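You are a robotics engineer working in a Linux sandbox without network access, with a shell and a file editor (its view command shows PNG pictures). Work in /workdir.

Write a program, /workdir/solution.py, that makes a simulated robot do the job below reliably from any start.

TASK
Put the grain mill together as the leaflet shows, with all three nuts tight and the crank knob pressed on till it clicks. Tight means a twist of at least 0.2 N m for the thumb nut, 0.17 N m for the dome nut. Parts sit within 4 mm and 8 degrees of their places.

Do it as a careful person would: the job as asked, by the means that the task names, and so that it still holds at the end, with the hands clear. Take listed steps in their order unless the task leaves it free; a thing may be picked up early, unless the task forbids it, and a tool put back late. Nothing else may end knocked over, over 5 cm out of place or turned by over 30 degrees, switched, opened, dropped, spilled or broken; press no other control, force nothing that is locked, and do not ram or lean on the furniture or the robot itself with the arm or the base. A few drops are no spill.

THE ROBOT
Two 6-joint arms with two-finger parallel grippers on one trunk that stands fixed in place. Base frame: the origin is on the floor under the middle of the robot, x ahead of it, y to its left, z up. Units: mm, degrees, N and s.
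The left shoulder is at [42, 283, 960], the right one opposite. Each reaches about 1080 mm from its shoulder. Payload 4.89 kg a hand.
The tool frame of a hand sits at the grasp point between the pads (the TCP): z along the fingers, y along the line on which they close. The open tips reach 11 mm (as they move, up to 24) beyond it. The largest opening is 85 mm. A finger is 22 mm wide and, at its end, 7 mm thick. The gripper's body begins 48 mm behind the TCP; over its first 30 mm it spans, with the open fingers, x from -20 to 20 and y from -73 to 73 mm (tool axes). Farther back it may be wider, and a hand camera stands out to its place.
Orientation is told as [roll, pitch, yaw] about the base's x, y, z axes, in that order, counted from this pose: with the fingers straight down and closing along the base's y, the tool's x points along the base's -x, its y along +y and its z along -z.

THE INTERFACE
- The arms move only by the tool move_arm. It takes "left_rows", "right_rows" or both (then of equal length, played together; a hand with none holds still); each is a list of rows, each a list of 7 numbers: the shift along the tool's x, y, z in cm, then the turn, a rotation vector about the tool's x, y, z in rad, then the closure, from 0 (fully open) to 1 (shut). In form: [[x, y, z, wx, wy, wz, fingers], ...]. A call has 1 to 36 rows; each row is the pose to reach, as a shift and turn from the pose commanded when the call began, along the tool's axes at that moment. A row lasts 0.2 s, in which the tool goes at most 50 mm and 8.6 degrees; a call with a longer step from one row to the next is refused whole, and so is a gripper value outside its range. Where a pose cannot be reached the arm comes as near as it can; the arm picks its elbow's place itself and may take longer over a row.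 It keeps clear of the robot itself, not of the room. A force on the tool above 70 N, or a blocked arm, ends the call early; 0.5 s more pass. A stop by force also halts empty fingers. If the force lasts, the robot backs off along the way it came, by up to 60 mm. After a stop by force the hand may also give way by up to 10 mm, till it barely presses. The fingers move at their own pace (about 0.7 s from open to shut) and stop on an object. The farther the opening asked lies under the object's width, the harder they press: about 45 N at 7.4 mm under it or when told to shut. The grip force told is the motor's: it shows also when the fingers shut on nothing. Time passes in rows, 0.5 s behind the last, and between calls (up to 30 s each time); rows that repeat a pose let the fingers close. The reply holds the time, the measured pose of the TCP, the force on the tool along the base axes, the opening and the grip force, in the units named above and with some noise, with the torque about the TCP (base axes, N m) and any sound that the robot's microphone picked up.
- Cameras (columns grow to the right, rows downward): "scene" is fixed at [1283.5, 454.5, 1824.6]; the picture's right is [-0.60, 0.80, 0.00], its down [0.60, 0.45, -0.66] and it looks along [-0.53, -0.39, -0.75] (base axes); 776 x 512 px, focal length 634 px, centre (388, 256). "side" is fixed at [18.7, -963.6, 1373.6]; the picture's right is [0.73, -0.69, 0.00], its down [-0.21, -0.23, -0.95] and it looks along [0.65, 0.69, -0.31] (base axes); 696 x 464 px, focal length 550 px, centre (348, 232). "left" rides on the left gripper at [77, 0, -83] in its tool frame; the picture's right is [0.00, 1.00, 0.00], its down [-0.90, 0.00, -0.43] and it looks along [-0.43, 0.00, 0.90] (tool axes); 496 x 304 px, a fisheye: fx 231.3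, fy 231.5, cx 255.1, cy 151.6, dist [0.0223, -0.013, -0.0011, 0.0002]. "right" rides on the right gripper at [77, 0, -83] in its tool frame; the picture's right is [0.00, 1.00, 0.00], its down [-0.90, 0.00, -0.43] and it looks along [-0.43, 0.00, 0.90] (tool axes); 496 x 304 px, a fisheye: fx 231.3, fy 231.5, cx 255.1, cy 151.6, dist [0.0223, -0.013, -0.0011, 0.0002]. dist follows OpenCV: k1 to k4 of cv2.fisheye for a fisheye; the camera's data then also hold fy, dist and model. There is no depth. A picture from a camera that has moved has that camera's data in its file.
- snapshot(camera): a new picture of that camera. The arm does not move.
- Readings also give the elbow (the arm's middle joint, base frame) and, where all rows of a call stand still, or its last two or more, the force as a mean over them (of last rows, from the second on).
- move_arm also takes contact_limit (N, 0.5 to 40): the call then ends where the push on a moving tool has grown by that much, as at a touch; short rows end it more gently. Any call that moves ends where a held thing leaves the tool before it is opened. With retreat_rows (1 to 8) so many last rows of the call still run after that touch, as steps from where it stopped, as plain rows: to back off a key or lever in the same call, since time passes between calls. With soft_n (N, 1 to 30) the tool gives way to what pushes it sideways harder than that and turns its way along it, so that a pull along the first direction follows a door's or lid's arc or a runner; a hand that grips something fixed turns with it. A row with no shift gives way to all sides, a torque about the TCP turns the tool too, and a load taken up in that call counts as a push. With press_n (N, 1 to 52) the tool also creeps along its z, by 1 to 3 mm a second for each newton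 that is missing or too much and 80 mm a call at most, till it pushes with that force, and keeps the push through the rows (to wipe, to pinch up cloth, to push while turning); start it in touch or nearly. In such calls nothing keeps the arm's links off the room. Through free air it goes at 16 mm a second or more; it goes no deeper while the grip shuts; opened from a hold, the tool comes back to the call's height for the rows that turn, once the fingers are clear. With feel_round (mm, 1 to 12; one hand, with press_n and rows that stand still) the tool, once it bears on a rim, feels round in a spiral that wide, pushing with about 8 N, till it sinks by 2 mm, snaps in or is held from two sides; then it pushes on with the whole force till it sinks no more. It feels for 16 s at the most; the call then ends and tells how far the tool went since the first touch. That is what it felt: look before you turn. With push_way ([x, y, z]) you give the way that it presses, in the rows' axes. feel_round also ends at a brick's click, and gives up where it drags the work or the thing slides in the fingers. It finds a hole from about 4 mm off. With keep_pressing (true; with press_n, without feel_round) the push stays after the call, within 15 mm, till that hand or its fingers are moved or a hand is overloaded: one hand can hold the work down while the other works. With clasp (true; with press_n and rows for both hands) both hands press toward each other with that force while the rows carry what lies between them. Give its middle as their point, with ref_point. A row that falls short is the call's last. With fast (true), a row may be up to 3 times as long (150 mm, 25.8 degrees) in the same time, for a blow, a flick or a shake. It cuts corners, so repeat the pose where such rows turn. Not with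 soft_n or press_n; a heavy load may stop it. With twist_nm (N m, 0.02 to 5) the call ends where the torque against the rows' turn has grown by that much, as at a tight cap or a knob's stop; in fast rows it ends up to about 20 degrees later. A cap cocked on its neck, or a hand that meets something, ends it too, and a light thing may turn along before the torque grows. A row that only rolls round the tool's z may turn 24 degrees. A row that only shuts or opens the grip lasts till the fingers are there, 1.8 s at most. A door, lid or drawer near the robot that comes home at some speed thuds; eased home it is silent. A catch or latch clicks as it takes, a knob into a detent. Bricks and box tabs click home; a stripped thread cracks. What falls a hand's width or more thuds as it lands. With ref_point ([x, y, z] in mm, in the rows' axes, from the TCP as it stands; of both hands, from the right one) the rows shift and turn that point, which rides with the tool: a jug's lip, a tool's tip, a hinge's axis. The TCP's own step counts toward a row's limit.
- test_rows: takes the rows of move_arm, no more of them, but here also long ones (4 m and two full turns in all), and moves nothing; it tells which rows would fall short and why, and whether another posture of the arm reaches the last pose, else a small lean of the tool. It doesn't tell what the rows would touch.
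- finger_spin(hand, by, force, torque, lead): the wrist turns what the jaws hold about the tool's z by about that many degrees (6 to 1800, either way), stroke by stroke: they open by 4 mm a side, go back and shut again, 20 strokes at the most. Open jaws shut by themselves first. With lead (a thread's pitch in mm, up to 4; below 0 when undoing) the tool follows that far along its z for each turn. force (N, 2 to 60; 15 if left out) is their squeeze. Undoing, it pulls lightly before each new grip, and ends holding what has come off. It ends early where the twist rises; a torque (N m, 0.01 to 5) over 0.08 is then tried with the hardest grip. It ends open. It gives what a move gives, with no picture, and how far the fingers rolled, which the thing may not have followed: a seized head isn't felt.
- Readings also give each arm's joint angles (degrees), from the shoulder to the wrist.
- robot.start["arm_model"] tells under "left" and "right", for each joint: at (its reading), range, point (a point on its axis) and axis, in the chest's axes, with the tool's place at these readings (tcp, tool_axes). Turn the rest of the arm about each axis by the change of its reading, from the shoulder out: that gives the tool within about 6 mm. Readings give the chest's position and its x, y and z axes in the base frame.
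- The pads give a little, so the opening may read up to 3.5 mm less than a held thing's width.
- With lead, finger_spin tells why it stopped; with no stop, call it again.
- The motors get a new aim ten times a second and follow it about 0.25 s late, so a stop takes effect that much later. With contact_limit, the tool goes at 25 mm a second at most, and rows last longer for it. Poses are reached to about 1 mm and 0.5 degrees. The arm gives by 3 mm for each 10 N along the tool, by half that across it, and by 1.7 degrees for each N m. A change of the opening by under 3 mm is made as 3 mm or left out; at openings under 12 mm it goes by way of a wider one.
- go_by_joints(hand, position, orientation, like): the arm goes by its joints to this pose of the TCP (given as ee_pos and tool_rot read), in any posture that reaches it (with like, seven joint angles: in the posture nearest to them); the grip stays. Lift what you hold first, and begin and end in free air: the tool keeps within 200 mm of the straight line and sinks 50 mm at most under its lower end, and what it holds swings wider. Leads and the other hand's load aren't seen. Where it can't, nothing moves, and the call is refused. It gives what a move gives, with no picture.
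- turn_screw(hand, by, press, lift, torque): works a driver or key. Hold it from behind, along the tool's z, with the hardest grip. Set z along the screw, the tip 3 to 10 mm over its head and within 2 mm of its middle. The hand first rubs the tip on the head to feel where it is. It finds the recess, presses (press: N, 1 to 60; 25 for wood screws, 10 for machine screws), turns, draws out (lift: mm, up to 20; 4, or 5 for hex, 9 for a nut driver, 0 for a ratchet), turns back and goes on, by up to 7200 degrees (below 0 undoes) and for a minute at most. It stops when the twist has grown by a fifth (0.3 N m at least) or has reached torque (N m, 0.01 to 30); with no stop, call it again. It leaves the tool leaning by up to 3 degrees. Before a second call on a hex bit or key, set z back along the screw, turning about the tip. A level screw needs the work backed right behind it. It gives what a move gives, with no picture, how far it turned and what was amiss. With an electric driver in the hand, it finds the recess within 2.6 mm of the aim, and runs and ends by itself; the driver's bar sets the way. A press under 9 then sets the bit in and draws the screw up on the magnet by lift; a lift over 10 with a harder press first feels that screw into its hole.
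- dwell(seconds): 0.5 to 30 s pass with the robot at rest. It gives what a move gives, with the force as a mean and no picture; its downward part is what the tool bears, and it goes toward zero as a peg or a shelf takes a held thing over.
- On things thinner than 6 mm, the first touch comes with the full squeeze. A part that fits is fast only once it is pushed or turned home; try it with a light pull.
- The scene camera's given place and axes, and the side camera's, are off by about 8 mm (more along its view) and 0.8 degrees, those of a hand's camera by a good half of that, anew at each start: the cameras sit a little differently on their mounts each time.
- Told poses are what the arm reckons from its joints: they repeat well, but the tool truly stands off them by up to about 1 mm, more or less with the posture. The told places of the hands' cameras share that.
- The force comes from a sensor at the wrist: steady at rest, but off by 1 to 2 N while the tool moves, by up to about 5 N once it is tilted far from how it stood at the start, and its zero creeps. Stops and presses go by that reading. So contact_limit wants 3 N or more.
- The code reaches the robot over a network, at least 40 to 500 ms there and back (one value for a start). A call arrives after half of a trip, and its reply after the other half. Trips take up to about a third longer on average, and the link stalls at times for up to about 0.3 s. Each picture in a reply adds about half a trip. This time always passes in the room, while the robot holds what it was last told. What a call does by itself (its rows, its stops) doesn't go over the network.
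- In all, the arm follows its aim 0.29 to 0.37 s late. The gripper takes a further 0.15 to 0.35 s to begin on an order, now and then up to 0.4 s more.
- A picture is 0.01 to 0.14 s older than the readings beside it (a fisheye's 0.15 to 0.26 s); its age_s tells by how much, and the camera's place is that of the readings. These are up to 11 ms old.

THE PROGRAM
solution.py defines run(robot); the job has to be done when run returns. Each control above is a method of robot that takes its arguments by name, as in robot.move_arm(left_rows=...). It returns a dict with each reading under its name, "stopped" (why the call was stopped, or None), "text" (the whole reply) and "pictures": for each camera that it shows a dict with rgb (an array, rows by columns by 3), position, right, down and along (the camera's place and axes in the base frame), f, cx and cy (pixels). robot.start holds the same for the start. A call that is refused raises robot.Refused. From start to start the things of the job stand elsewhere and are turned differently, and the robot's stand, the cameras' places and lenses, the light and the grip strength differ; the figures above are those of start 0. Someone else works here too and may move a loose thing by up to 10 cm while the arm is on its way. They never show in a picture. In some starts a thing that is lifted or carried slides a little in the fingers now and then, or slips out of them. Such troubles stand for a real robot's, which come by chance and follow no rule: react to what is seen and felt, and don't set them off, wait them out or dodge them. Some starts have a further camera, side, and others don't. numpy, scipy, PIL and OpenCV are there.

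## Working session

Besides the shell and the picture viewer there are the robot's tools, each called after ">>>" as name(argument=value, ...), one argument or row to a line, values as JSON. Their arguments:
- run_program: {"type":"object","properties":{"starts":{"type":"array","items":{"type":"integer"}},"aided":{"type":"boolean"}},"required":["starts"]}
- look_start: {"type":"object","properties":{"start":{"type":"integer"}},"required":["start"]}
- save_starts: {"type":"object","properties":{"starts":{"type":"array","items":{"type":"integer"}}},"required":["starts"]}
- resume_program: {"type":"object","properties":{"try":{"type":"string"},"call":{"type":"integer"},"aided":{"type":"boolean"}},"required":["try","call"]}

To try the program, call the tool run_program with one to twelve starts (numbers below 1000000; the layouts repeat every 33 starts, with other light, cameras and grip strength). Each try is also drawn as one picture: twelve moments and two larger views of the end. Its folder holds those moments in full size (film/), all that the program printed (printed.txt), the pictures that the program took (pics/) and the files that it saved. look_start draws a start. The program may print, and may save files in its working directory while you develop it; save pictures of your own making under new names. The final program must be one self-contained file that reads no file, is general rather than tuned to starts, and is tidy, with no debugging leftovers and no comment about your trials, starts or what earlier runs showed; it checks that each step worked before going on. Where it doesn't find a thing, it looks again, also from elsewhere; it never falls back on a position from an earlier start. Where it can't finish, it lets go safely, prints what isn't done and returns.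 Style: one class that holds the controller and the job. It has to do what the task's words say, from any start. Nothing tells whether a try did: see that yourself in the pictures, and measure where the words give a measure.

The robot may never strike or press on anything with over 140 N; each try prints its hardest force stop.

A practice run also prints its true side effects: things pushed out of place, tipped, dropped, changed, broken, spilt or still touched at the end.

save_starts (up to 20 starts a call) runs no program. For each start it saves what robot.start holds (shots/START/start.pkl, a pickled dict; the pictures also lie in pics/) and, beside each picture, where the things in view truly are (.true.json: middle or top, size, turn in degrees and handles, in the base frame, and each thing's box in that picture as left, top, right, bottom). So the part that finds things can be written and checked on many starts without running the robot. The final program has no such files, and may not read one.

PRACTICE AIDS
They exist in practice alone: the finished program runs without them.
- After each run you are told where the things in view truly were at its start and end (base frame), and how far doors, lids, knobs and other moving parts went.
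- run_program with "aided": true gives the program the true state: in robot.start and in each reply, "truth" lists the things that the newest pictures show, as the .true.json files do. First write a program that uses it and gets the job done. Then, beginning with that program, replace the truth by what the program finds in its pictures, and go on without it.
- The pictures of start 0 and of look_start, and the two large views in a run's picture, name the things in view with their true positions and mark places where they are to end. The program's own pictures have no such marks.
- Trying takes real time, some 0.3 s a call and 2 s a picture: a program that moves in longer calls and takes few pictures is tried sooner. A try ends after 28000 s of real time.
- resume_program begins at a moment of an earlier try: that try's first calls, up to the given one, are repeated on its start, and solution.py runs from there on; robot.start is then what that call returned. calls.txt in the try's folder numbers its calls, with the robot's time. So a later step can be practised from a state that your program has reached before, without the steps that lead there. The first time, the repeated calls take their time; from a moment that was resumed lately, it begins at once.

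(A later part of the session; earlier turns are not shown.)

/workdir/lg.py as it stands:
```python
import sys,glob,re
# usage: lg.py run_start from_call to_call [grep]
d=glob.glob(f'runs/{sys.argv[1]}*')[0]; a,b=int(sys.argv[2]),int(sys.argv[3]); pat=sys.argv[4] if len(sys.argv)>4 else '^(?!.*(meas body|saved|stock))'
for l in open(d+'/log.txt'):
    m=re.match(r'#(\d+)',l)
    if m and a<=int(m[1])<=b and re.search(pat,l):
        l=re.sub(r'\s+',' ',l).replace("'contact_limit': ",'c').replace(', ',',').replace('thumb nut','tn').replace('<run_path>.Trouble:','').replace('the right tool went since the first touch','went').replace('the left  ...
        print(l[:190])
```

```bash
cd /workdir && python lg.py 037_start185 100 135 | cut -c1-170; for s in 249 257 253 240 235; do echo "---- $s"; python lg.py 039_start$s 0 2000 | awk '/== 6/{f=1} /== 7/{f=0} f' | grep -v "meas spindle 4" | cut -c1-150 | head -70; done
```

```text
#101 t287 gauge [-0.0,-0.0,-0.0] [-0.1,0.4,0.0] 0.43 err [-1.6,1.7,22.0] tilt 0/0 yaw -49/-139 
#101 t287 meas runner stone focus 1 0.64 [-0.6,0.6,-0.0] [-0.0,0.0,0.0] err [-1.7,0.5,-0.0] tilt 0/0 yaw -49/-48 
#103 t290 gauge [-0.0,0.0,-0.0] [0.2,0.5,-0.0] 0.47 err [-1.5,2.2,21.6] tilt 1/1 yaw -48/-138 
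#103 t290 meas runner stone focus 2 0.68 [-0.6,0.7,-0.0] [0.0,0.0,0.0] err [-1.5,0.7,-0.0] tilt 0/0 yaw -49/-48 
#105 t298 l {c5} [-1.0,0.5,80.2] F [0.5,-1.0,0.2] Mz 0.02 op 10.0 28.7 q -26 STOP 25 (left) 
#106 t301 l {'press_n': 2.2} [-0.6,0.9,80.2] F [0.5,-0.8,1.8] Mz 0.01 op 10.0 28.8 q 22 
#107 t306 l {'press_n': 2.2} [-0.1,1.2,80.3] F [0.9,-0.4,2.7] Mz 0.03 op 10.0 29.3 q -74 
#108 t310 l {'press_n': 2.2} [-0.3,1.2,80.2] F [0.8,-1.1,2.4] Mz 0.0 op 10.0 28.6 q -26 
#109 t311 l {c5} [0.0,1.1,80.2] F [1.0,-0.4,1.1] Mz 0.02 op 10.0 29.1 q -26 STOP 5 (left) 
#114 t320 meas spindle 2 0.60 [1.1,0.3,0.3] [-0.3,-0.3,0.0] err [-0.4,0.5,-0.2] tilt 0/0 yaw -49/-139 
#114 t320 == 7 mount_part feed cone cpu 86 
#119 t334 confirm feed cone True 2 0.35 err [-0.3,0.0,0.6] tilt 0/0 yaw -0/-90 
#122 t345 plan plan_step right -15.1 cost 2.0 play 14 tilt 30 drop 0 err [-0.4,0.3,0.3] tilt 0/0 yaw 0/-90 
#123 t348 r {c8} [277.6,30.5,36.7] F [0.6,0.4,0.1] Mz 0.0 op 44.4 0.1 q -158 
#127 t356 gauge [0.1,0.1,0.1] [0.3,-0.5,0.2] 0.54 err [-1.2,1.1,-0.2] tilt 1/0 yaw -169/-63 
#127 t356 meas spindle focus 1 0.45 [-0.1,0.3,-0.0] [-0.0,-0.0,-0.0] err [-0.6,0.8,-0.5] tilt 0/0 yaw -49/-139 
#129 t360 gauge [0.1,0.1,0.1] [0.3,-0.7,0.2] 0.55 err [-1.1,0.0,-0.1] tilt 0/0 yaw -169/-63 
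#129 t360 meas spindle focus 2 0.44 [-0.2,0.4,-0.0] [-0.0,-0.0,0.0] err [-0.6,0.7,-0.5] tilt 0/0 yaw -49/-139 
#130 t368 r {c5} [-0.1,0.6,137.6] F [0.3,0.6,0.8] Mz -0.03 op 29.2 28.4 q -163 
#131 t371 r {c5} [-0.4,0.4,117.7] F [0.6,0.3,0.2] Mz -0.03 op 29.2 28.7 q -164 STOP 11 (right) 
---- 249
#103 t287 == 6 mount_part spindle cpu 56 rss 224 
#107 t294 confirm spindle True 2 0.31 err [-0.1,-0.8,0.7] tilt 0/0 yaw -1/-91 
#109 t298 plan plan_step left -2.7 cost 2.0 play 24 tilt 30 drop 0 err [0.4,0.1,1.1] tilt 0/0 yaw -1/-91 
#110 t302 l {c8} [-279.1,15.9,163.5] F [-1.5,0.4,0.9] Mz 0.03 op 34.3 0.1 q 3 
#113 t308 DROP spindle row 1 from [710.0,252.0,924.0] lost at [706.0,227.0,1036.0] 
#113 t308 !!!! CLEAR  forced drop 
#122 t326 HUNT spindle 0 err [-0.4,0.0,0.2] tilt 91/90 yaw 3/2 
#130 t347 confirm spindle True 4 0.28 err [-2.1,56.2,-1.6] tilt 85/90 yaw -90/2 
#132 t353 plan plan_step left -11.4 cost 7.0 play 24 tilt 3 drop 0 err [-3.1,56.4,-0.8] tilt 87/90 yaw -88/2 
#133 t356 l {c8} [-389.0,15.5,84.7] F [-0.4,0.4,0.8] Mz 0.0 op 34.0 0.0 q -96 
#137 t365 gauge [-0.0,0.0,0.0] [-0.0,0.1,0.0] 0.35 err [-3.0,-0.2,-56.3] tilt 0/177 yaw -10/136 
#137 t365 meas runner stone focus 1 0.00 [0.0,0.0,0.0] [0.0,0.0,0.0] err [-0.6,0.6,-0.0] tilt 0/0 yaw -10/-10 
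#139 t371 gauge [0.0,-0.0,-0.0] [0.0,-0.5,0.2] 0.29 err [0.3,55.6,5.1] tilt 89/84 yaw -90/-8 
#139 t371 meas runner stone focus 2 0.65 [0.6,-0.6,-0.0] [0.0,0.0,-0.0] err [0.0,-0.0,-0.0] tilt 0/0 yaw -10/-10 
#141 t378 gauge [0.0,0.0,-0.0] [0.0,-0.5,0.1] 0.35 err [-5.0,1.0,-55.4] tilt 0/174 yaw -10/136 
#141 t378 meas runner stone focus 3 0.65 [0.6,-0.5,-0.0] [0.0,0.0,0.0] err [0.0,-0.1,-0.0] tilt 0/0 yaw -10/-10 
#142 t386 l {c5} [1.1,0.7,61.3] F [1.1,-0.6,1.5] Mz 0.27 op 9.6 29.9 q 0 STOP 34 (left) 
#143 t388 l {} [-1.0,-20.1,182.0] F [0.1,-0.4,1.1] Mz 0.26 op 19.1 0.1 q 0 heard: thud 
#147 t396 meas spindle 2 0.19 [10.1,-0.7,4.0] [-0.3,-4.4,0.0] err [-131.3,3.5,145.2] tilt 4/90 yaw -10/-44 
#152 t409 !!!! CLEAR  the spindle is not in its seat 
#161 t430 HUNT spindle 0 err [-271.2,180.4,31.8] tilt 113/90 yaw 1/-44 
#170 t454 confirm spindle False 4 0.09 err [-271.2,180.4,31.8] tilt 113/90 yaw 1/-44 
#183 t485 HUNT spindle 1 err [0.8,-0.1,0.7] tilt 90/90 yaw -1/-44 
#192 t518 confirm spindle True 4 0.28 err [-0.0,-0.7,0.6] tilt 90/90 yaw -135/-44 
#192 t518 plan plan_step NONE 
#200 t544 confirm spindle True 4 0.28 err [0.0,-0.9,0.4] tilt 90/90 yaw -134/-44 
#200 t544 plan plan_step NONE 
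#208 t568 confirm spindle True 4 0.27 err [-0.3,-0.8,1.2] tilt 90/90 yaw -135/-44 
#208 t568 plan plan_step NONE 
#216 t593 confirm spindle True 4 0.27 err [-0.3,-1.3,0.4] tilt 91/90 yaw -134/-44 
#216 t593 plan plan_step NONE 
#224 t618 confirm spindle True 4 0.26 err [-0.1,-0.9,0.6] tilt 91/90 yaw -134/-44 
#224 t618 plan plan_step NONE 
#232 t643 confirm spindle True 4 0.26 err [-0.0,-0.9,0.6] tilt 91/90 yaw -134/-44 
#232 t643 plan plan_step NONE 
#240 t668 confirm spindle True 4 0.26 err [0.3,-0.7,0.2] tilt 90/90 yaw -135/-44 
#240 t668 plan plan_step NONE 
#240 t668 !!!! CLEAR  there is no room to grip the spindle 
#249 t697 confirm spindle True 4 0.26 err [0.1,-0.6,0.5] tilt 90/90 yaw -135/-44 
#249 t697 plan plan_step NONE 
#257 t721 confirm spindle True 4 0.27 err [-0.4,-0.9,0.8] tilt 91/90 yaw -135/-44 
#257 t721 plan plan_step NONE 
#265 t746 confirm spindle True 4 0.26 err [-0.5,-1.4,0.7] tilt 91/90 yaw -134/-44 
#265 t746 plan plan_step NONE 
#273 t770 confirm spindle True 4 0.27 err [-0.3,-0.6,1.1] tilt 90/90 yaw -134/-44 
#273 t770 plan plan_step NONE 
#281 t795 confirm spindle True 4 0.27 err [-0.2,-0.9,0.4] tilt 91/90 yaw -134/-44 
#281 t795 plan plan_step NONE 
#289 t820 confirm spindle True 4 0.27 err [0.1,-0.7,0.4] tilt 91/90 yaw -135/-44 
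#289 t820 plan plan_step NONE 
#297 t844 confirm spindle True 4 0.27 err [-0.0,-0.8,0.5] tilt 90/90 yaw -135/-44 
#297 t844 plan plan_step NONE 
#297 t844 !!!! CLEAR  there is no room to grip the spindle 
#306 t874 confirm spindle True 4 0.26 err [-0.1,-0.8,0.7] tilt 90/90 yaw -135/-44 
#306 t874 plan plan_step NONE 
#314 t899 confirm spindle True 4 0.27 err [-0.3,-1.0,0.8] tilt 90/90 yaw -135/-44 
#314 t899 plan plan_step NONE 
#322 t924 confirm spindle True 4 0.26 err [-0.2,-0.9,0.6] tilt 91/90 yaw -134/-44 
#322 t924 plan plan_step NONE 
#330 t949 confirm spindle True 4 0.26 err [-0.3,-0.8,0.7] tilt 90/90 yaw -135/-44 
#330 t949 plan plan_step NONE 
#338 t974 confirm spindle True 4 0.26 err [-0.4,-1.3,0.5] tilt 91/90 yaw -134/-44 
#338 t974 plan plan_step NONE 
#346 t999 confirm spindle True 4 0.27 err [-0.6,-1.0,0.8] tilt 91/90 yaw -134/-44 
#346 t999 plan plan_step NONE 
#354 t1024 confirm spindle True 4 0.27 err [-0.7,-1.0,0.8] tilt 91/90 yaw -134/-44 
#354 t1024 plan plan_step NONE 
#354 t1024 !!!! CLEAR  there is no room to grip the spindle 
#363 t1053 confirm spindle True 4 0.27 err [-0.3,-0.9,1.1] tilt 90/90 yaw -134/-44 
#363 t1053 plan plan_step NONE 
---- 257
#125 t306 == 6 mount_part spindle cpu 62 rss 224 
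#129 t312 confirm spindle True 2 0.32 err [0.1,0.0,1.5] tilt 0/0 yaw 0/-90 
#131 t316 plan plan_step left -2.8 cost 2.0 play 24 tilt 30 drop 0 err [0.6,0.5,1.6] tilt 0/0 yaw 0/-90 
#132 t320 l {c8} [-279.4,29.0,163.4] F [0.0,-0.1,0.0] Mz 0.04 op 34.4 0.1 q 3 
#135 t325 DROP spindle row 2 from [711.0,256.0,924.0] lost at [705.0,221.0,1037.0] 
#135 t325 !!!! CLEAR  forced drop 
#144 t342 HUNT spindle 0 err [-0.6,-0.5,1.4] tilt 90/90 yaw 1/100 
#152 t360 confirm spindle True 4 0.40 err [-0.0,0.1,2.3] tilt 92/90 yaw 91/100 
#154 t368 plan plan_step left -22.2 cost 16.5 play 24 tilt 31 drop 0 err [-0.1,0.3,1.1] tilt 91/90 yaw 91/100 
#155 t371 l {c8} [-433.3,36.8,85.8] F [-1.2,-0.8,1.2] Mz 0.13 op 34.1 0.0 q 66 
#159 t381 gauge [-0.0,-0.0,-0.0] [-0.3,-0.2,0.5] 0.20 err [-30.3,31.8,-20.6] tilt 0/49 yaw -47/152 
#159 t381 meas runner stone focus 1 0.00 [0.0,0.0,0.0] [0.0,0.0,0.0] err [0.8,0.6,0.0] tilt 0/0 yaw -47/132 
#161 t385 gauge [0.0,-0.0,0.0] [-0.4,0.1,0.6] 0.13 err [-65.3,-16.1,5.2] tilt 40/31 yaw 14/-155 
#161 t385 meas runner stone focus 2 0.11 [1.1,0.4,0.0] [-0.0,0.0,0.0] err [16.7,-13.6,0.0] tilt 0/1 yaw -47/158 
#163 t390 gauge [-0.0,0.1,-0.0] [0.0,-0.1,-0.1] 0.11 err [-37.5,38.6,-37.1] tilt 1/69 yaw -47/160 
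#163 t390 meas runner stone focus 3 0.09 [1.3,0.6,0.0] [-0.0,0.0,0.0] err [16.2,-13.8,0.0] tilt 0/1 yaw -47/158 
#165 t400 l {c5} [0.4,1.6,53.0] F [-1.2,-0.6,-0.6] Mz 0.18 op 9.9 23.6 q -17 
#166 t401 l {c5} [0.3,1.8,51.2] F [-1.2,-0.7,-0.2] Mz 0.22 op 9.9 23.9 q -17 
#171 t410 meas spindle 2 0.16 [-5.4,1.1,-4.3] [-0.0,2.9,0.0] err [-60.9,217.7,122.1] tilt 3/80 yaw -47/30 
#175 t420 !!!! CLEAR  the spindle is not in its seat 
#184 t439 HUNT spindle 0 err [-200.4,393.5,16.5] tilt 67/80 yaw 2/30 
#189 t454 confirm spindle False 2 0.08 err [-200.4,393.5,16.5] tilt 67/80 yaw 2/30 
#202 t484 HUNT spindle 1 err [-228.5,261.4,69.1] tilt 1/80 yaw -2/30 
#207 t501 confirm spindle False 2 0.07 err [-228.5,261.4,69.1] tilt 1/80 yaw -2/30 
#234 t553 HUNT spindle 2 err [-0.5,0.6,-0.9] tilt 80/80 yaw 3/30 
#242 t594 confirm spindle True 4 0.36 err [-0.0,0.3,-0.3] tilt 81/80 yaw 117/30 
#244 t600 plan plan_step right -22.7 cost 16.5 play 24 tilt 21 drop 0 err [-0.6,0.2,-0.3] tilt 81/80 yaw 117/30 
#245 t604 r {c8} [166.0,34.0,52.0] F [-1.1,-0.6,0.2] Mz 0.03 op 32.9 0.1 q -102 
#249 t613 gauge [0.0,-0.1,0.0] [0.1,0.0,-0.1] 0.37 err [-11.1,-9.1,-1.5] tilt 0/15 yaw 43/-34 
#249 t613 meas runner stone focus 1 0.00 [0.0,0.0,0.0] [0.0,0.0,0.0] err [13.5,-12.2,0.0] tilt 0/1 yaw -47/156 
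#252 t618 gauge [-0.0,-0.1,-0.0] [-0.1,-0.2,0.1] 0.23 err [-13.4,-7.3,-8.4] tilt 25/10 yaw 30/-49 
#252 t618 meas runner stone focus 2 0.13 [2.4,0.5,0.0] [-0.0,0.0,0.0] err [14.3,-13.9,0.0] tilt 0/1 yaw -47/156 
#255 t624 gauge [-0.0,-0.2,0.0] [0.1,-0.0,-0.1] 0.33 err [-8.9,-7.7,-13.9] tilt 0/16 yaw 43/-36 
#255 t624 meas runner stone focus 3 0.14 [2.2,0.5,0.0] [-0.0,-0.0,0.0] err [14.1,-13.7,0.0] tilt 0/1 yaw -47/156 
#256 t632 r {c5} [1.8,1.0,61.6] F [2.8,-3.0,-1.7] Mz 0.53 op 9.6 23.8 q -16 STOP 34 (right) 
#261 t640 meas spindle 2 0.21 [-9.3,1.0,-3.5] [0.1,3.5,0.0] err [-91.1,72.5,137.9] tilt 3/90 yaw 43/-89 
#266 t652 !!!! CLEAR  the spindle is not in its seat 
#275 t671 HUNT spindle 0 err [-243.9,266.0,1.7] tilt 90/90 yaw -6/-89 
#280 t686 confirm spindle False 2 0.08 err [-243.9,266.0,1.7] tilt 90/90 yaw -6/-89 
#293 t714 HUNT spindle 1 err [-0.7,0.3,0.1] tilt 91/90 yaw 1/-89 
#301 t738 confirm spindle True 4 0.27 err [-0.5,0.3,1.0] tilt 91/90 yaw 91/-89 
#301 t738 plan plan_step NONE 
#310 t765 confirm spindle True 4 0.26 err [-1.4,0.5,4.1] tilt 88/90 yaw 92/-89 
#310 t765 plan plan_step NONE 
#318 t788 confirm spindle True 4 0.29 err [-0.5,0.4,0.2] tilt 91/90 yaw 91/-89 
#318 t788 plan plan_step NONE 
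#327 t814 confirm spindle True 4 0.27 err [-0.6,0.5,0.8] tilt 91/90 yaw 91/-89 
#327 t814 plan plan_step NONE 
#336 t839 confirm spindle True 4 0.28 err [-0.5,0.2,0.4] tilt 91/90 yaw 91/-89 
#336 t839 plan plan_step NONE 
#345 t864 confirm spindle True 4 0.29 err [-0.4,0.4,0.5] tilt 91/90 yaw 91/-89 
#345 t864 plan plan_step NONE 
#354 t890 confirm spindle True 4 0.28 err [-0.4,0.4,0.6] tilt 91/90 yaw 91/-89 
#354 t890 plan plan_step NONE 
#354 t890 !!!! CLEAR  there is no room to grip the spindle 
#363 t916 confirm spindle True 4 0.28 err [-0.7,0.4,0.6] tilt 91/90 yaw 91/-89 
#363 t916 plan plan_step NONE 
#372 t942 confirm spindle True 4 0.28 err [-0.6,0.4,0.3] tilt 91/90 yaw 91/-89 
#372 t942 plan plan_step NONE 
#381 t968 confirm spindle True 4 0.28 err [-0.6,0.2,0.7] tilt 91/90 yaw 92/-89 
#381 t968 plan plan_step NONE 
#390 t994 confirm spindle True 4 0.28 err [-0.6,0.4,0.7] tilt 91/90 yaw 91/-89 
#390 t994 plan plan_step NONE 
#399 t1019 confirm spindle True 4 0.28 err [-0.4,0.3,0.5] tilt 91/90 yaw 91/-89 
#399 t1019 plan plan_step NONE 
#408 t1044 confirm spindle True 4 0.27 err [-0.2,0.4,1.4] tilt 90/90 yaw 91/-89 
#408 t1044 plan plan_step NONE 
#417 t1071 confirm spindle True 4 0.28 err [-0.9,0.4,0.3] tilt 91/90 yaw 91/-89 
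#417 t1071 plan plan_step NONE 
#417 t1071 !!!! CLEAR  there is no room to grip the spindle 
---- 253
#109 t293 == 6 mount_part spindle cpu 55 rss 230 
#113 t300 confirm spindle True 2 0.29 err [-0.2,1.1,1.5] tilt 0/0 yaw -2/-92 
#115 t305 plan plan_step left -0.2 cost 0.0 play 24 tilt 0 drop 0 err [-0.3,0.3,1.6] tilt 0/0 yaw -2/-92 
#116 t308 l {c8} [-263.2,121.4,161.8] F [0.3,-0.3,0.8] Mz 0.01 op 33.6 0.1 q -7 
#119 t315 l {} [-133.4,61.5,310.7] F [0.2,-0.2,0.0] Mz 0.01 op 0.0 26.5 q 4 heard: thud 
#119 t315 DROP spindle row 3 from [706.0,343.0,924.0] lost at [688.0,304.0,1073.0] 
#119 t315 !!!! CLEAR  forced drop 
#128 t332 HUNT spindle 0 err [-1.0,-1.2,0.2] tilt 91/90 yaw 3/17 
#136 t354 confirm spindle True 4 0.39 err [-0.2,-1.2,0.5] tilt 91/90 yaw -163/17 
#140 t368 plan plan_step right -21.0 cost 11.0 play 24 tilt 16 drop 0 err [-0.4,-1.3,1.4] tilt 91/90 yaw -163/17 
#141 t371 r {c8} [-207.7,3.1,37.4] F [-0.1,-0.3,1.0] Mz 0.03 op 32.8 0.0 q -151 
#144 t378 r {} [-176.4,-5.5,116.1] F [-1.4,0.3,0.1] Mz -0.02 op 0.0 26.4 q -121 STOP 7 (right hand): the held thing left the tool 
#144 t378 !!!! CLEAR  the spindle slipped out of the fingers 
#154 t399 HUNT spindle 0 err [-0.7,-0.9,0.8] tilt 91/90 yaw -0/2 
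#162 t422 confirm spindle True 4 0.32 err [0.4,-1.3,1.5] tilt 90/90 yaw -178/2 
#166 t437 plan plan_step right -21.9 cost 11.0 play 24 tilt 15 drop 0 err [-1.3,-1.4,1.6] tilt 90/90 yaw -178/2 
#167 t441 r {c8} [-207.8,-17.6,36.9] F [-0.8,-0.6,1.2] Mz 0.02 op 34.0 0.0 q -134 
#169 t444 r {} [-208.3,-17.6,72.9] F [-0.9,-0.4,0.3] Mz 0.01 op 0.0 26.7 q -134 STOP 7 (right hand): the held thing left the tool 
#169 t444 !!!! CLEAR  the spindle slipped out of the fingers 
#179 t466 HUNT spindle 0 err [0.3,-0.4,0.7] tilt 91/90 yaw 0/2 
#187 t489 confirm spindle True 4 0.33 err [-0.6,-1.0,1.2] tilt 90/90 yaw -178/2 
#191 t504 plan plan_step right -21.9 cost 9.0 play 24 tilt 0 drop 0 err [-0.4,-0.9,1.5] tilt 90/90 yaw -178/2 
#192 t507 r {c8} [-207.0,-31.9,35.2] F [-0.8,-1.7,1.2] Mz 0.02 op 34.0 0.0 q -136 
#197 t520 gauge [-0.1,0.0,0.0] [-0.0,0.2,-0.2] 0.41 err [-2.0,0.1,0.2] tilt 0/0 yaw -6/-6 
#197 t520 meas runner stone focus 1 0.00 [0.0,0.0,0.0] [0.0,0.0,0.0] err [-1.3,0.3,-0.0] tilt 0/0 yaw -5/-7 
#199 t526 gauge [-0.0,-0.0,0.0] [0.0,0.1,-0.2] 0.41 err [1.0,0.7,1.9] tilt 90/90 yaw 75/-38 
#199 t526 meas runner stone focus 2 0.58 [1.1,-1.2,-0.0] [-0.0,0.0,0.0] err [-0.3,-0.7,-0.0] tilt 0/0 yaw -5/-7 
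#201 t533 gauge [-0.0,-0.0,0.0] [-0.0,0.3,-0.2] 0.42 err [-2.1,0.2,-0.4] tilt 0/0 yaw -5/-6 
#201 t533 meas runner stone focus 3 0.58 [1.1,-1.2,-0.0] [-0.0,0.0,-0.0] err [-0.4,-0.7,-0.0] tilt 0/0 yaw -6/-7 
#202 t542 r {c5} [1.0,0.1,58.7] F [-3.1,0.5,2.5] Mz -0.02 op 9.7 32.9 q 0 STOP 36 (right) 
#207 t552 meas spindle 2 0.58 [1.4,-2.3,-2.4] [-0.7,0.5,-0.0] err [0.5,-0.9,-2.9] tilt 1/1 yaw -6/-5 
#211 t561 !!!! CLEAR  the spindle is not in its seat 
#213 t571 plan plan_step left -0.1 cost 0.0 play 24 tilt 1 drop 0 err [0.2,-1.3,-1.8] tilt 1/1 yaw -6/-5 
#214 t574 l {c8} [1.3,2.2,209.1] F [0.6,0.7,0.7] Mz 0.05 op 34.0 0.0 q 14 
#218 t582 gauge [-0.0,-0.0,-0.0] [0.2,0.2,-0.0] 0.41 err [-0.1,-0.1,-1.2] tilt 0/0 yaw -6/-6 
#218 t582 meas runner stone focus 1 0.66 [0.9,-0.7,0.0] [0.0,0.0,-0.0] err [-0.7,-0.7,0.0] tilt 0/0 yaw -6/-7 
#220 t585 gauge [-0.0,-0.1,-0.0] [-0.2,0.2,0.0] 0.40 err [0.4,0.2,-1.6] tilt 0/0 yaw -6/-6 
#220 t585 meas runner stone focus 2 0.69 [1.0,-0.5,0.0] [0.0,0.0,0.0] err [-0.6,-0.4,0.0] tilt 0/0 yaw -6/-7 
#221 t594 l {c5} [0.2,1.7,56.7] F [0.2,0.8,1.0] Mz 0.02 op 10.1 32.7 q 15 STOP 36 (left) 
#226 t602 meas spindle 2 0.60 [-0.9,-1.8,-1.1] [-0.5,1.6,0.0] err [-0.1,-0.7,-1.6] tilt 2/1 yaw -5/-5 
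---- 240
#106 t250 == 6 mount_part spindle cpu 54 rss 228 
#110 t257 confirm spindle True 2 0.25 err [1.1,1.2,0.4] tilt 0/0 yaw -2/-92 
#112 t262 plan plan_step left -2.7 cost 2.0 play 24 tilt 30 drop 0 err [1.6,0.9,0.4] tilt 0/0 yaw -2/-92 
#113 t265 l {c8} [-267.7,95.8,162.8] F [-2.2,-2.0,0.1] Mz 0.19 op 34.3 0.1 q 5 
#116 t270 DROP spindle row 1 from [773.0,198.0,923.0] lost at [763.0,173.0,1022.0] 
#116 t270 !!!! CLEAR  forced drop 
#125 t288 HUNT spindle 0 err [-0.0,1.5,0.4] tilt 91/90 yaw 3/86 
#133 t306 confirm spindle True 4 0.38 err [0.8,1.3,0.3] tilt 91/90 yaw 86/86 
#135 t314 plan plan_step left -10.1 cost 9.0 play 24 tilt 16 drop 0 err [0.9,1.0,0.6] tilt 91/90 yaw 86/86 
#136 t317 l {c8} [-357.8,104.1,85.6] F [-0.3,-2.4,-0.2] Mz 0.02 op 34.0 0.0 q 80 
#140 t326 gauge [-0.1,0.1,-0.0] [-0.0,-0.1,0.0] 0.42 err [0.9,-0.0,-0.2] tilt 0/1 yaw -10/169 
#140 t326 meas runner stone focus 1 0.00 [0.0,0.0,0.0] [0.0,0.0,0.0] err [-0.4,0.7,-0.0] tilt 0/0 yaw -10/-11 
#142 t330 gauge [-0.0,0.1,0.0] [-0.0,-0.4,0.1] 0.44 err [-0.3,1.0,0.0] tilt 55/55 yaw -60/120 
#142 t330 meas runner stone focus 2 0.62 [0.1,0.5,-0.0] [0.0,0.0,0.0] err [-0.3,1.1,-0.0] tilt 0/0 yaw -10/-11 
#144 t335 gauge [-0.1,0.1,0.0] [-0.0,-0.3,0.0] 0.43 err [0.6,-0.4,-0.5] tilt 0/0 yaw -10/170 
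#144 t335 meas runner stone focus 3 0.61 [0.1,0.3,-0.0] [0.0,0.0,-0.0] err [-0.3,1.1,-0.0] tilt 0/0 yaw -10/-11 
#145 t343 l {c5} [0.1,-0.1,57.3] F [-2.4,-4.8,0.6] Mz 0.75 op 9.9 43.5 q 8 STOP 36 (left) 
#150 t352 meas spindle 2 0.61 [-0.6,0.8,-1.4] [0.2,0.6,-0.0] err [-0.2,1.0,-0.9] tilt 1/0 yaw -10/170 
---- 235
#108 t268 == 6 mount_part spindle cpu 54 rss 231 
#112 t275 confirm spindle True 2 0.28 err [-0.9,-1.6,0.3] tilt 0/0 yaw -2/-92 
#114 t279 plan plan_step left -2.6 cost 2.0 play 24 tilt 30 drop 0 err [-1.2,-0.3,1.0] tilt 0/0 yaw -2/-92 
#115 t283 l {c8} [-278.4,67.3,163.9] F [-0.1,1.9,-0.1] Mz -0.15 op 34.5 0.1 q 4 
#118 t288 DROP spindle row 2 from [757.0,210.0,923.0] lost at [747.0,175.0,1045.0] 
#118 t288 !!!! CLEAR  forced drop 
#127 t306 HUNT spindle 0 err [-0.3,-0.3,0.6] tilt 91/90 yaw 1/-3 
#135 t326 confirm spindle True 4 0.27 err [3.9,-1.6,0.2] tilt 92/90 yaw -89/-3 
#135 t326 plan plan_step NONE 
#143 t346 confirm spindle True 4 0.29 err [1.3,-0.4,1.8] tilt 88/90 yaw -93/-3 
#145 t353 plan plan_step left -18.4 cost 9.0 play 24 tilt 2 drop 0 err [-0.1,-0.5,2.4] tilt 88/90 yaw -93/-3 
#146 t356 l {c8} [-129.7,53.1,78.4] F [-0.2,0.4,0.5] Mz 0.01 op 33.9 0.1 q -76 
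#148 t359 l {} [-129.7,52.8,91.0] F [-0.3,0.4,0.3] Mz -0.01 op 0.0 35.3 q -76 STOP 3 (left hand): the held thing left the tool 
#148 t359 !!!! CLEAR  the spindle slipped out of the fingers 
#157 t377 HUNT spindle 0 err [0.0,1.9,5.3] tilt 87/90 yaw 173/-4 
#165 t398 confirm spindle True 4 0.28 err [0.1,0.6,4.1] tilt 89/90 yaw -93/-4 
#167 t404 plan plan_step left -18.3 cost 9.0 play 24 tilt 13 drop 0 err [-0.1,0.4,2.4] tilt 88/90 yaw -93/-4 
#168 t407 l {c8} [-167.8,54.5,79.5] F [-1.0,0.4,0.5] Mz -0.01 op 33.9 0.1 q -74 
#172 t416 gauge [-0.0,0.4,0.0] [0.1,0.0,-0.2] 0.34 err [-2.7,1.1,0.3] tilt 0/2 yaw -31/59 
#172 t416 meas runner stone focus 1 0.00 [0.0,0.0,0.0] [0.0,0.0,0.0] err [-1.2,-0.3,-0.0] tilt 0/0 yaw -31/-116 
#174 t420 gauge [0.0,0.2,0.0] [0.1,0.1,-0.5] 0.42 err [-1.5,-0.3,2.8] tilt 55/58 yaw 30/120 
#174 t420 meas runner stone focus 2 0.55 [0.4,0.6,-0.0] [-0.0,0.0,-0.0] err [0.3,0.3,-0.0] tilt 0/0 yaw -31/-116 
#176 t425 gauge [-0.0,0.3,0.0] [0.1,0.0,-0.4] 0.39 err [-2.6,1.1,0.3] tilt 0/2 yaw -31/59 
#176 t425 meas runner stone focus 3 0.55 [0.4,0.9,-0.0] [-0.0,0.0,0.0] err [0.2,0.3,-0.0] tilt 0/0 yaw -31/-116 
#177 t433 l {c5} [-12.0,-18.6,160.3] F [0.3,2.9,1.0] Mz -0.39 op 0.0 35.0 q -2 STOP 33 (left hand): the held thing left the tool 
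#177 t433 !!!! CLEAR  the spindle slipped out of the fingers 
#186 t452 HUNT spindle 0 
#199 t481 HUNT spindle 1 
#226 t538 HUNT spindle 2 err [157.3,399.4,-115.2] tilt 108/5 yaw 11/64 
#235 t584 confirm spindle False 4 0.14 err [157.3,399.4,-115.2] tilt 108/5 yaw 11/64 
#235 t584 !!!! CLEAR  the spindle was not found 
#244 t605 HUNT spindle 0 
#256 t632 HUNT spindle 1 err [147.4,328.1,-106.5] tilt 65/5 yaw 110/64 
#264 t652 confirm spindle False 4 0.11 err [147.4,328.1,-106.5] tilt 65/5 yaw 110/64 
#291 t701 HUNT spindle 2 err [155.2,383.6,-112.8] tilt 112/3 yaw 8/63 
#300 t747 confirm spindle False 4 0.16 err [155.2,383.6,-112.8] tilt 112/3 yaw 8/63 
#300 t747 !!!! CLEAR  the spindle was not found 
#309 t767 HUNT spindle 0 
#321 t793 HUNT spindle 1 err [166.2,295.1,-58.4] tilt 0/5 yaw -0/63 
#329 t815 confirm spindle False 4 0.08 err [166.2,295.1,-58.4] tilt 0/5 yaw -0/63 
#356 t867 HUNT spindle 2 err [154.8,386.9,-111.2] tilt 112/4 yaw 8/62 
#365 t915 confirm spindle False 4 0.14 err [154.8,386.9,-111.2] tilt 112/4 yaw 8/62 
#365 t915 !!!! CLEAR  the spindle was not found 
#366 t920 !!!! CLEAR NoneType: None 
```

```bash
cd /workdir && cat src/d_search.py && cat cs.py && cat pt.py && grep -n "def tip_reach" -A6 src/a_geom.py && grep -n "def gripper_balls" -A22 src/a_geom.py
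```

```text
# ---------------------------------------------------------------- searching

PAINTS = {
    "wood": [(240, 213, 168), (217, 182, 126), (190, 143, 90), (140, 95, 55)],
    "grey stone": [(186, 180, 175), (150, 145, 140)],
    "pale stone": [(236, 223, 205), (220, 202, 178)],
    "steel": [(232, 230, 227), (185, 181, 176), (145, 140, 133)],
    "red": [(208, 143, 133), (191, 103, 97), (172, 62, 56), (120, 38, 33)],
    "brass": [(253, 253, 210), (248, 235, 115), (247, 239, 188), (222, 199, 110), (185, 148, 62), (138, 100, 35), (100, 70, 20)],
    "copper": [(241, 216, 175), (221, 175, 119), (193, 129, 80), (150, 85, 48), (98, 46, 19)],
    "black": [(85, 83, 85), (60, 59, 60), (40, 39, 39), (20, 19, 19)],
    "white": [(238, 238, 236), (215, 212, 207), (180, 177, 172)],
    "green": [(110, 150, 105), (84, 131, 87), (55, 95, 55)],
    "felt": [(135, 135, 138), (105, 105, 108), (80, 80, 82)],
    "granite": [(120, 100, 85), (88, 74, 63), (55, 47, 42), (40, 31, 25)],
}


def paint_tables():
    """For each paint, how surely each of 32 x 32 x 32 colours is that paint rather than the ground."""
    def tone(rgb):
        red, green, blue = np.moveaxis(np.log(np.asarray(rgb) + 8.0), -1, 0)
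        return np.stack([(red + green + blue) / 0.66, (red - green) / 0.065, (green - blue) / 0.09], -1)

    cube = tone(np.moveaxis(np.mgrid[4:256:8, 4:256:8, 4:256:8], 0, -1).reshape(-1, 1, 3))
    likely = {paint: ((1 + ((cube - tone(colours)) ** 2).sum(-1) / 6) ** -4).max(1) for paint, colours in PAINTS.items()}
    return {paint: (own / (own + 0.04 + likely["granite"] + likely["felt"] * (paint != "felt"))).astype(np.float32)
            for paint, own in likely.items()}


PAINT_TABLES = paint_tables()
COLOUR_INDEX = [1024, 32, 1]


def develop(view, mount, balls=None):
    """Adds the camera's true place and the maps that searching and fitting need to a view."""
    view.eye = compose(view.tool, mount)
    view.clear = clear_of(view, mount, gripper_balls(view.opening) if balls is None else balls)
    view.vacant, view.maps = view.clear.copy(), {}
    rgb = view.rgb.astype(np.float32)
    view.shade = np.sqrt(rgb + 10)
    view.colours = ((blur(rgb, 0.6) // 8) @ COLOUR_INDEX).astype(np.int16)
    dy, dx = np.gradient(blur(view.shade, 0.6), axis=(0, 1))
    energy = (dx * dx + dy * dy).sum(-1) + 0.5 ** 2
    view.grain = np.dstack([(dy * dy - dx * dx).sum(-1), -2 * (dx * dy).sum(-1)]) / energy[..., None]
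    return view


def paint_map(view, paint):
    if paint not in view.maps:
        view.maps[paint] = PAINT_TABLES[paint][view.colours] * view.vacant
    return view.maps[paint]


def soft_grain(view, sigma):
    if sigma not in view.maps:
        view.maps[sigma] = blur(view.grain * view.vacant[..., None], sigma) * max(sigma / 1.2, 1)
    return view.maps[sigma]


def lit_skin(shape, matrices, eyes):
    """Which skin points face upward and show, for each turn and eye (in the shape's frame)."""
    points = np.broadcast_to(shape.skin[:, 0] + 0.3 * shape.skin[:, 1], (len(eyes), len(shape.skin), 3))
    return (matrices[:, 2] @ shape.skin[:, 1].T > 0.4) & ~hidden(shape, points, eyes)


def paint_score(shape, pose, sights):
    """How well the shape's upper faces have their paints in the views."""
    total = count = 0
    for view, eye in sights:
        lit = lit_skin(shape, pose[1][None], seen_from(pose, eye[0])[None])[0]
        for paint in set(shape.paints[lit]):
            pixels = to_pixels(view.lens, eye, carried(pose, shape.skin[lit & (shape.paints == paint), 0]))[None]
            clear = sample(view.clear, pixels, cv2.INTER_NEAREST) > 0
            total += PAINT_TABLES[paint][sample(view.colours, pixels, cv2.INTER_NEAREST)[clear]].sum()
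            count += clear.sum()
    return total / (count + 1)


def match_score(shape, pose, sights):
    return edge_score(shape, pose, sights) * (0.3 + 0.7 * paint_score(shape, pose, sights))


def best_sights(views, spot, size, blocks, count=4):
    """The nearest views in which the spot's surroundings show."""
    ring = spot + np.vstack([circle(size / 2, 0, 8), [0, 0, 0]])
    rated = []
    for view in views:
        shown = sample(view.clear, to_pixels(view.lens, view.eye, ring)[None], cv2.INTER_NEAREST).mean()
        distance = np.linalg.norm(view.eye[0] - spot)
        line = spot + np.outer(np.arange(size / 2 + 15, distance, 5), unit(view.eye[0] - spot))
        covered = len(line) and (gaps(blocks, line, 0) < 0).sum() > 2
        if shown > 0.4 and not covered and view.eye[0][2] - spot[2] > 0.45 * distance:
            rated.append((distance / shown, len(rated), view))
    return [(view, view.eye) for _, _, view in sorted(rated)[:count]]


def blank_out(mask, view, shape, pose, paints=PAINTS):
    """Clears what a thing's pieces with these paints cover from a mask of the view."""
    for piece in (piece for piece in shape.pieces if piece.paint in paints):
        pixels = to_pixels(view.lens, view.eye, carried(pose, piece.rim))
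        pixels = pixels[np.linalg.norm(pixels - view.lens.centre, axis=1) < 400].astype(np.int32)
        if len(pixels) > 2:
            hull = cv2.convexHull(pixels)
            cv2.fillConvexPoly(mask, hull, 0)
            cv2.polylines(mask, [hull], True, 0, 4)


def account_for(views, shape, pose, paints=PAINTS):
    """Takes a thing that has been found out of what is left to search in the views."""
    for view in views:
        view.maps = {}
        blank_out(view.vacant, view, shape, pose, paints)


def paints_like(shape):
    """The paints that may be taken for a shape's own."""
    table = PAINT_TABLES[shape.pieces[0].paint]
    return [paint for paint, colours in PAINTS.items() if table[np.array(colours) // 8 @ COLOUR_INDEX].mean() > 0.3]


def floors_near(look, spot, scene, reach):
    """What a thing may stand on round a spot: its usual floors, then the tops of the shelves."""
    near = block_offsets(scene.shelves, spot)[0] < reach / 2 + look.shape.size / 5
    tops = sorted(scene.shelves[near, -1])
    return [look.floors] + [[top] for top, lower in zip(tops, [MAT] + tops) if top > lower + 2.5]


def scan(shape, spot, matrices, floors, sights, reach):
    """The best place round the spot for each turn of the shape as it rests on one of the floors, best first."""
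    if len(matrices) > 32:
        hits = [hit for some in np.array_split(matrices, 2) for hit in scan(shape, spot, some, floors, sights, reach)]
        return sorted(hits, key=lambda hit: -hit[0])
    step = np.clip(shape.size / 20, 2, 6)
    offsets = step * np.arange(-(reach // step), reach // step + 1)
    shifts = np.stack(np.meshgrid(offsets, offsets, vec(*floors) - floors[0]), -1).reshape(-1, 3).astype(np.float32)
    origins = spot - matrices @ shape.centre
    origins[:, 2] = floors[0] - (matrices[:, 2] @ shape.cloud.T).min(1)
    edges, paints = np.zeros((2, len(matrices), len(shifts)))

    def spread_out(view, eye, points, chosen):
        turns, picks = np.nonzero(chosen & (np.cumsum(chosen, 1) % (chosen.sum(1, keepdims=True) // 50 + 1) == 0))
        places = origins[turns] + apply(matrices[turns], points[turns, picks])
        pixels = to_pixels(view.lens, eye, places)
        slopes = np.stack([to_pixels(view.lens, eye, places + axis) - pixels for axis in np.eye(3)], 1)
        share = turns == np.arange(len(matrices))[:, None]
        table = pixels[:, None].astype(np.float32) + shifts @ slopes.astype(np.float32)
        return turns, picks, slopes, table, (share / (share.sum(1, keepdims=True) + 3)).astype(np.float32)

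    for view, eye in sights:
        eyes = apply(np.swapaxes(matrices, 1, 2), eye[0] - origins)
        points, directions, shown = outline(shape, eyes)
        turns, picks, slopes, table, share = spread_out(view, eye, points, shown)
        du, dv = unit(np.einsum("ni,nij->nj", apply(matrices[turns], directions[turns, picks]), slopes)).T
        sigma = 0.45 * step * view.lens.focal[0] / np.linalg.norm(eye[0] - spot)
        grain = sample(soft_grain(view, round(2 * sigma + 0.5) / 2), table)
        edges += (share * (du * du - dv * dv)) @ grain[..., 0] + (share * 2 * du * dv) @ grain[..., 1]
        points = np.broadcast_to(shape.skin[:, 0], (len(eyes), len(shape.skin), 3))
        turns, picks, slopes, table, share = spread_out(view, eye, points, lit_skin(shape, matrices, eyes))
        for paint in set(shape.paints[picks]):
            own = shape.paints[picks] == paint
            paints += share[:, own] @ sample(paint_map(view, paint), table[own], cv2.INTER_NEAREST)
    scores = edges / len(sights) * (0.3 + 0.7 * paints / len(sights))
    return [(scores[k].max(), (origins[k] + shifts[scores[k].argmax()], matrices[k])) for k in np.argsort(-scores.max(1))]


def leanings(*sets):
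    """Turns of a round part: for each tilt, so many directions."""
    return turn(np.vstack([circle(tilt, 0, count) for tilt, count in sets]))


def sweep(look, zone, views, scene, count):
    """The likeliest places of a thing in a zone (low and high corner), from a rough scan of its tiles."""
    reach = np.clip(look.shape.size, 26, 45)
    axes = [spaced(vec(low), vec(high), 1.9 * reach)[:, 0] for low, high in zip(*zone)]
    hits, spots = [], []
    for x, y in np.stack(np.meshgrid(*axes), -1).reshape(-1, 2):
        floors = [np.mean(floors) for floors in floors_near(look, vec(x, y, 0), scene, reach)]
        spot = vec(x, y, max(floors) + min(look.shape.centre[2], 40))
        sights = best_sights(views, spot, 1.5 * reach, scene.screens, 3)
        if sights:
            hits += scan(look.shape, spot, look.few_turns, floors, sights, reach)[:3]
    for _, pose in sorted(hits, key=lambda hit: -hit[0]):
        spot = pose[0] + pose[1] @ look.shape.centre
        if gaps(scene.taken, spot, 0) > -3 and all(np.linalg.norm((spot - other)[:2]) > look.reach for other in spots):
            spots.append(spot)
    return spots[:count]


def refit(look, pose, sights, scene, spread=2.0, upright=None):
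    """Fits a thing that rests on the ground and scores it; it stands upright more likely, and never tilts just a little."""
    shape = look.shape
    upright = slant(pose[1]) < 1 if upright is None else upright
    if upright or not look.tips:
        matrix = rot_z(yaw_of(pose[1]))
        upright, pose = True, (pose[0] + (pose[1] - matrix) @ shape.centre, matrix)
    pose = fit(shape, pose, sights, LEVEL if upright else LOOSE, scene=look.rests and scene,
               spreads=(spread, 2.5, 2, 1.5, 1, 1))
    afloat = hover_height(shape, pose, scene) if look.rests else 0
    likely = 1 if upright else 0.92 if slant(pose[1]) > 300 / shape.size else 0.75
    score = match_score(shape, pose, sights) * likely * (0.5 + 0.5 / (1 + (afloat / 4) ** 2))
    return Record(score=score, pose=pose, centre=pose[0] + pose[1] @ shape.centre, sights=sights)


def search(look, spots, views, scene, reach=None, depth=4):
    """Fits of a thing round the spots, best first; depth tells how many of its turns are fitted at each."""
    shape, rough = look.shape, []
    for spot in spots:
        sights = best_sights(views, spot, min(shape.size, 120), scene.screens, look.sights)
        if sights:
            floors = np.concatenate(floors_near(look, spot, scene, look.reach))
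            found = scan(shape, spot, look.turns, floors, sights[:look.sights - 1], reach or look.reach)
            upright = [hit for hit in found[depth:] if slant(hit[1][1]) < 1][:1]
            rough += [(score * (1 - 0.1 * rank), rank, pose, sights)
                      for rank, (score, pose) in enumerate(upright + found[:depth])]
    fits = [refit(look, pose, sights, scene, np.clip(shape.size / 35, 2, 5))
            for k, (_, rank, pose, sights) in enumerate(sorted(rough, key=lambda entry: -entry[0])) if k < depth + 11 or rank < 2]
    fits.sort(key=lambda found: -found.score)
    fits += [refit(look, found.pose, found.sights, scene, 2.5, upright) for found in fits[:3] for upright in (False, True)
             if not upright or 1 < slant(found.pose[1]) < 25]
    for found in [found for found in fits if slant(found.pose[1]) > 20][:2]:
        poses = sorted((compose(found.pose, shift) for shift in look.shifts),
                       key=lambda pose: -match_score(shape, pose, found.sights))
        fits += [refit(look, pose, found.sights, scene) for pose in poses[:6]]
    return sorted(fits, key=lambda found: -found.score)


def in_doubt(fits, reversible):
    """Whether a fit that lies quite another way is nearly as good as the best."""
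    cosines = [found.pose[1][:, 2] @ fits[0].pose[1][:, 2] for found in fits if found.score > 0.85 * fits[0].score]
    return min(np.abs(cosines) if reversible else cosines) < 0.93


def assign(candidates):
    """Gives each named thing one of its fits, no two at one place, so that the scores add up best."""
    places = []
    for found in sorted((found for fits in candidates.values() for found in fits), key=lambda found: -found.score):
        near = [k for k, place in enumerate(places) if np.linalg.norm((place - found.centre)[:2]) < 16]
        found.place = near[0] if near else len(places)
        places += [] if near else [found.centre]
    names = list(candidates)
    best = {(name, found.place): found for name in names for found in candidates[name][::-1]}
    scores = np.array([[best[name, k].score if (name, k) in best else 0 for k in range(len(places) + 1)] for name in names])
    gains = np.maximum(scores - 0.15, scores / 20) ** 1.5
    return {names[i]: best[names[i], k] for i, k in zip(*linear_sum_assignment(-gains)) if gains[i, k] > 0}


def new_look(name, turns, few_turns, floors=(COUNTER, MAT), reach=None, rests=True, least=None, shifts=()):
    """How to search for a thing: the turns to try closely and roughly, what it may stand on, and the least score.

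    Shifts are moves of the thing that hardly change its outline when it lies."""
    shape = SHAPES[name]
    return Record(shape=shape, least=least or LEAST_SCORES.get(name, 0.25), turns=turns, few_turns=few_turns, floors=floors,
                  rests=rests, tips=slant(turns).max() > 1, reach=reach or max(shape.size / 5, 8), shifts=shifts,
                  sights=6 if shape.size > 200 else 4)


def yaws(step, end=360, start=0):
    return rot_z(np.arange(start, end, step))


LEAST_SCORES = {"spring": 0.17, "thumb nut": 0.19, "spindle": 0.15, "dome nut": 0.21}
SNUG = (0.1, 0.1, 0.12, 0.4, 0.4, 0.4)
FIRM = (0.5, 0.5, 0.03, 0.05, 0.05, 0.05)
LEVEL = (10, 10, 0.5, 0.3, 0.3, 10)
LOOSE = (8, 8, 1, 20, 20, 30)
TUMBLED = leanings((0, 1), (15, 6), (28, 10), (45, 12), (68, 12), (90, 24), (112, 12), (145, 10), (180, 1))
FEW_TUMBLED = leanings((0, 1), (30, 5), (90, 8))
TIPPED = leanings((0, 1), (12, 8), (24, 12))
FEW_TIPPED = leanings((0, 1), (15, 4))
LOOKS = {
    "body": new_look("body", yaws(6), yaws(10, 90), [COUNTER]),
    "tray": new_look("tray", np.vstack([yaws(6), yaws(12) @ rot_y(2)]), yaws(10, 180)),
    "bridge": new_look("bridge", np.vstack([yaws(6, 180), yaws(12) @ rot_y(5)]), yaws(10, 180), (COUNTER, MAT, MAT + 10)),
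    "crank": new_look("crank", np.vstack([yaws(8) @ tip for tip in turn([(0, 0, 0), (0, 9, 0), (0, -9, 0), (23, 0, 0), (-23, 0, 0)])]),
                      yaws(12, 180), (COUNTER, MAT, MAT + 10)),
    "spindle": new_look("spindle", yaws(360), yaws(360), [MAT], 20, rests=False),
    "knob": new_look("knob", TUMBLED, leanings((0, 1), (85, 12))),
    **{name: new_look(name, TIPPED, FEW_TIPPED) for name in ("bed stone", "runner stone", "casing", "hopper")},
    **{name: new_look(name, TUMBLED, FEW_TUMBLED)
       for name in ("spring", "feed cone", "thumb nut", "bushing", "collar", "dome nut")},
    **{name: new_look(name, yaws(3, 19, -18), yaws(5, 11, -10), [COUNTER], 40, rests=False) for name in FIXTURES},
}
FALLEN_LOOKS = {name: new_look(name, np.vstack([TIPPED, leanings((40, 16), (57, 24), (tilt, 30))]),
                               np.vstack([FEW_TIPPED, leanings((50, 8), (tilt, 12))]), least=0.29)
                for name, tilt in (("bed stone", 90), ("runner stone", 90), ("casing", 90), ("hopper", 84))}
FALLEN_LOOKS["spindle"] = new_look(
    "spindle", leanings((0, 1), (65, 40), (78, 60), (90, 90), (102, 60), (115, 40)), leanings((0, 1), (90, 45)), reach=24,
    least=0.2, shifts=[(z * UP + flip * 177 * UP, DOWN if flip else np.eye(3)) for z in range(-80, 81, 4) for flip in (0, 1)])
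LOOKALIKES = [{"spring", "collar"}, {"spring", "dome nut"}, {"collar", "dome nut"}, {"bed stone", "runner stone"},
              {"thumb nut", "bushing"}]
BIG_PARTS = ("tray", "hopper", "casing", "runner stone", "bed stone")
LONG_PARTS = ("bridge", "crank", "knob")
SMALL_PARTS = ("spring", "feed cone", "first thumb nut", "second thumb nut", "bushing", "collar", "dome nut")


def sights_of(views):
    return [(view, view.eye) for view in views]


def front_signs(view, pose):
    """Whether the face at the body's front has lettering along its top, and is dark below; None if it does not show."""
    x, z = np.meshgrid(np.arange(-36.0, 37), np.arange(38.0, 69))
    pixels = to_pixels(view.lens, view.eye, carried(pose, np.stack([x, np.full_like(x, -75), z], -1)))
    if sample(view.clear, pixels, cv2.INTER_NEAREST).mean() < 0.95:
        return None
    grey = sample(view.rgb.mean(2, np.float32), pixels)
    band = np.log(grey[-8:].mean(0) + 5)
    return np.std(band - cv2.blur(band[None], (11, 1))[0]) > 0.03, grey[:13].mean() < 0.73 * grey[-11:].mean()
import re,glob,collections,numpy as np,sys
S=collections.defaultdict(lambda:([],[],[]))
for f in [f for p in sys.argv[1:] for f in glob.glob(f'runs/{p}*/log.txt')]:
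    for l in open(f):
        m=re.search(r'confirm (.*) (True|False) (\d) ([\d.]+) err (\[.*\]) tilt (\d+)/(\d+)',l)
        if m and m[2]=='True':
            n=m[1].replace('first ','').replace('second ',''); e=np.linalg.norm(eval(m[5])); t=int(m[7])
            S[n][2 if e>7 or abs(int(m[6])-t)>30 and n not in('spring','collar') else int(t>10)].append(float(m[4]))
for n,(a,b,c) in S.items(): print(f'{n:13} upright',len(a),np.percentile(a,[0,5,50]).round(2),'| tipped',len(b),np.percentile(b,[0,20,50]).round(2) if b else '','| false',sorted(c)[::-1][:14])
"""planner on random fallen poses: pt.py name tilt n"""
from rv import *
name,tilt,n=sys.argv[1].replace('_',' '),float(sys.argv[2]),int(sys.argv[3]); rng=np.random.default_rng(1)
runs=sorted(os.path.basename(d) for d in glob.glob('runs/037_*')); MM={r:metas(r) for r in runs if os.path.exists(f'runs/{r}/metas.pkl')}; res=[]
while len(res)<n:
    r=rng.choice(list(MM)); ms=[m for m in MM[r].values() if m['held'] and m['held'][0]==name]
    if not ms: continue
    j=job(ms[0]); part=j.parts[name]; o=part.pose[0].copy(); j.leeway=0
    matrix=rot_z(rng.uniform(0,360))@rot_y(tilt); spot=o+np.append(rng.normal(0,45,2),0); spot[2]=MAT
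    if name=='spindle': spot[:2]=o[:2]+matrix[:2,2]*rng.uniform(60,110)
    bl=j.blocks([name]); pose=spot+resting_offset(part.shape,matrix),matrix; aside,above=block_offsets(bl,carried(pose,part.shape.cloud)); sunk=above[aside<0].min()
    if sunk<-1 and name!='spindle' or sunk<-60: continue
    part.pose=raised(pose,-sunk); t0=time.process_time(); p=j.plan_step(part); how='step'
    if not p: p=j.plan_move(part); how='move'
    s=f'{how} {p.hand} {p.score:.1f} play {p.play} take {slant(compose(p.start,p.grip.pose)[1]@DOWN):.0f} put {slant(compose(p.goal,p.grip.pose)[1]@DOWN):.0f} at {r1(p.grip.pose[0],0)} goal tilt {slant(p.goal[1]):.0f}' if p else 'NONE'
    res.append(how if p else 'none'); print(r,r1(point_of(part.pose,part.shape.centre),0),r1(matrix[:,2]),s,f'{time.process_time()-t0:.0f}s',flush=True)
print(name,tilt,{k:res.count(k) for k in set(res)})
154:def tip_reach(opening):
155-    """How far the fingertips stand beyond the TCP."""
156-    return np.sqrt(57.15 ** 2 - (opening / 2 - 5.6) ** 2) - 32.5
157-
158-
159-def closure_for(opening):
160-    return float(np.clip(1 - opening / FULL_OPENING, 0, 1))
179:def gripper_balls(opening):
180-    """The gripper as balls (x, y, z, radius) in the tool frame; the first twelve are the fingertips."""
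181-    half, tip = opening / 2, tip_reach(opening)
182-    swing = 0.585 - np.arcsin((half - 5.6) / 57.15)
183-    corner = vec(30.6 + 32 * np.cos(swing), -83.4 + 32 * np.sin(swing))
184-    side = [(x, half + 3.5, tip - z, 3.5) for x in (-8, 0, 8) for z in (3.2, 9)]
185-    tips = len(side)
186-    side += [(x, half + 5.3, tip - z, 5.3) for x in (-6, 6) for z in (16, 24, 32)]
187-    side += [(x, half + 14, tip - 42, 8) for x in (-6, 6)]
188-    side += [(x, y, z, 6) for x in (-13.5, 13.5) for y, z in np.linspace((12.7, -77), (half + 7, tip - 44), 6)]
189-    side += [(x, y, z, 9) for x in (-5, 5) for y, z in np.linspace((half + 24, tip - 52), corner, 4)]
190-    side += [(x, y, -54, 6) for x in (-14, 14) for y in (6, 18)]
191-    side += [(0, y, -z, 20) for y in (8, 22) for z in (68, 85, 100)]
192-    side = np.array(side, float)
193-    mirror = side * [1, -1, 1, 1]
194-    body = [(0, 0, -z, 43) for z in (128, 155, 185, 215)]
195-    body += [(-40, 0, -97, 21), (-40, 0, -112, 21), (83, 0, -100, 27), (55, 0, -118, 15)]
196-    return np.vstack([side[:tips], mirror[:tips], side[tips:], mirror[tips:], body])
197-
198-
199-def hand_balls(hand, pose, balls):
200-    """Centres and radii of the tool's balls and the wrist's housings at these tool poses."""
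201-    centres = np.concatenate([carried(pose, balls[:, :3]), arm_posture(hand, pose).joints], -2)
```

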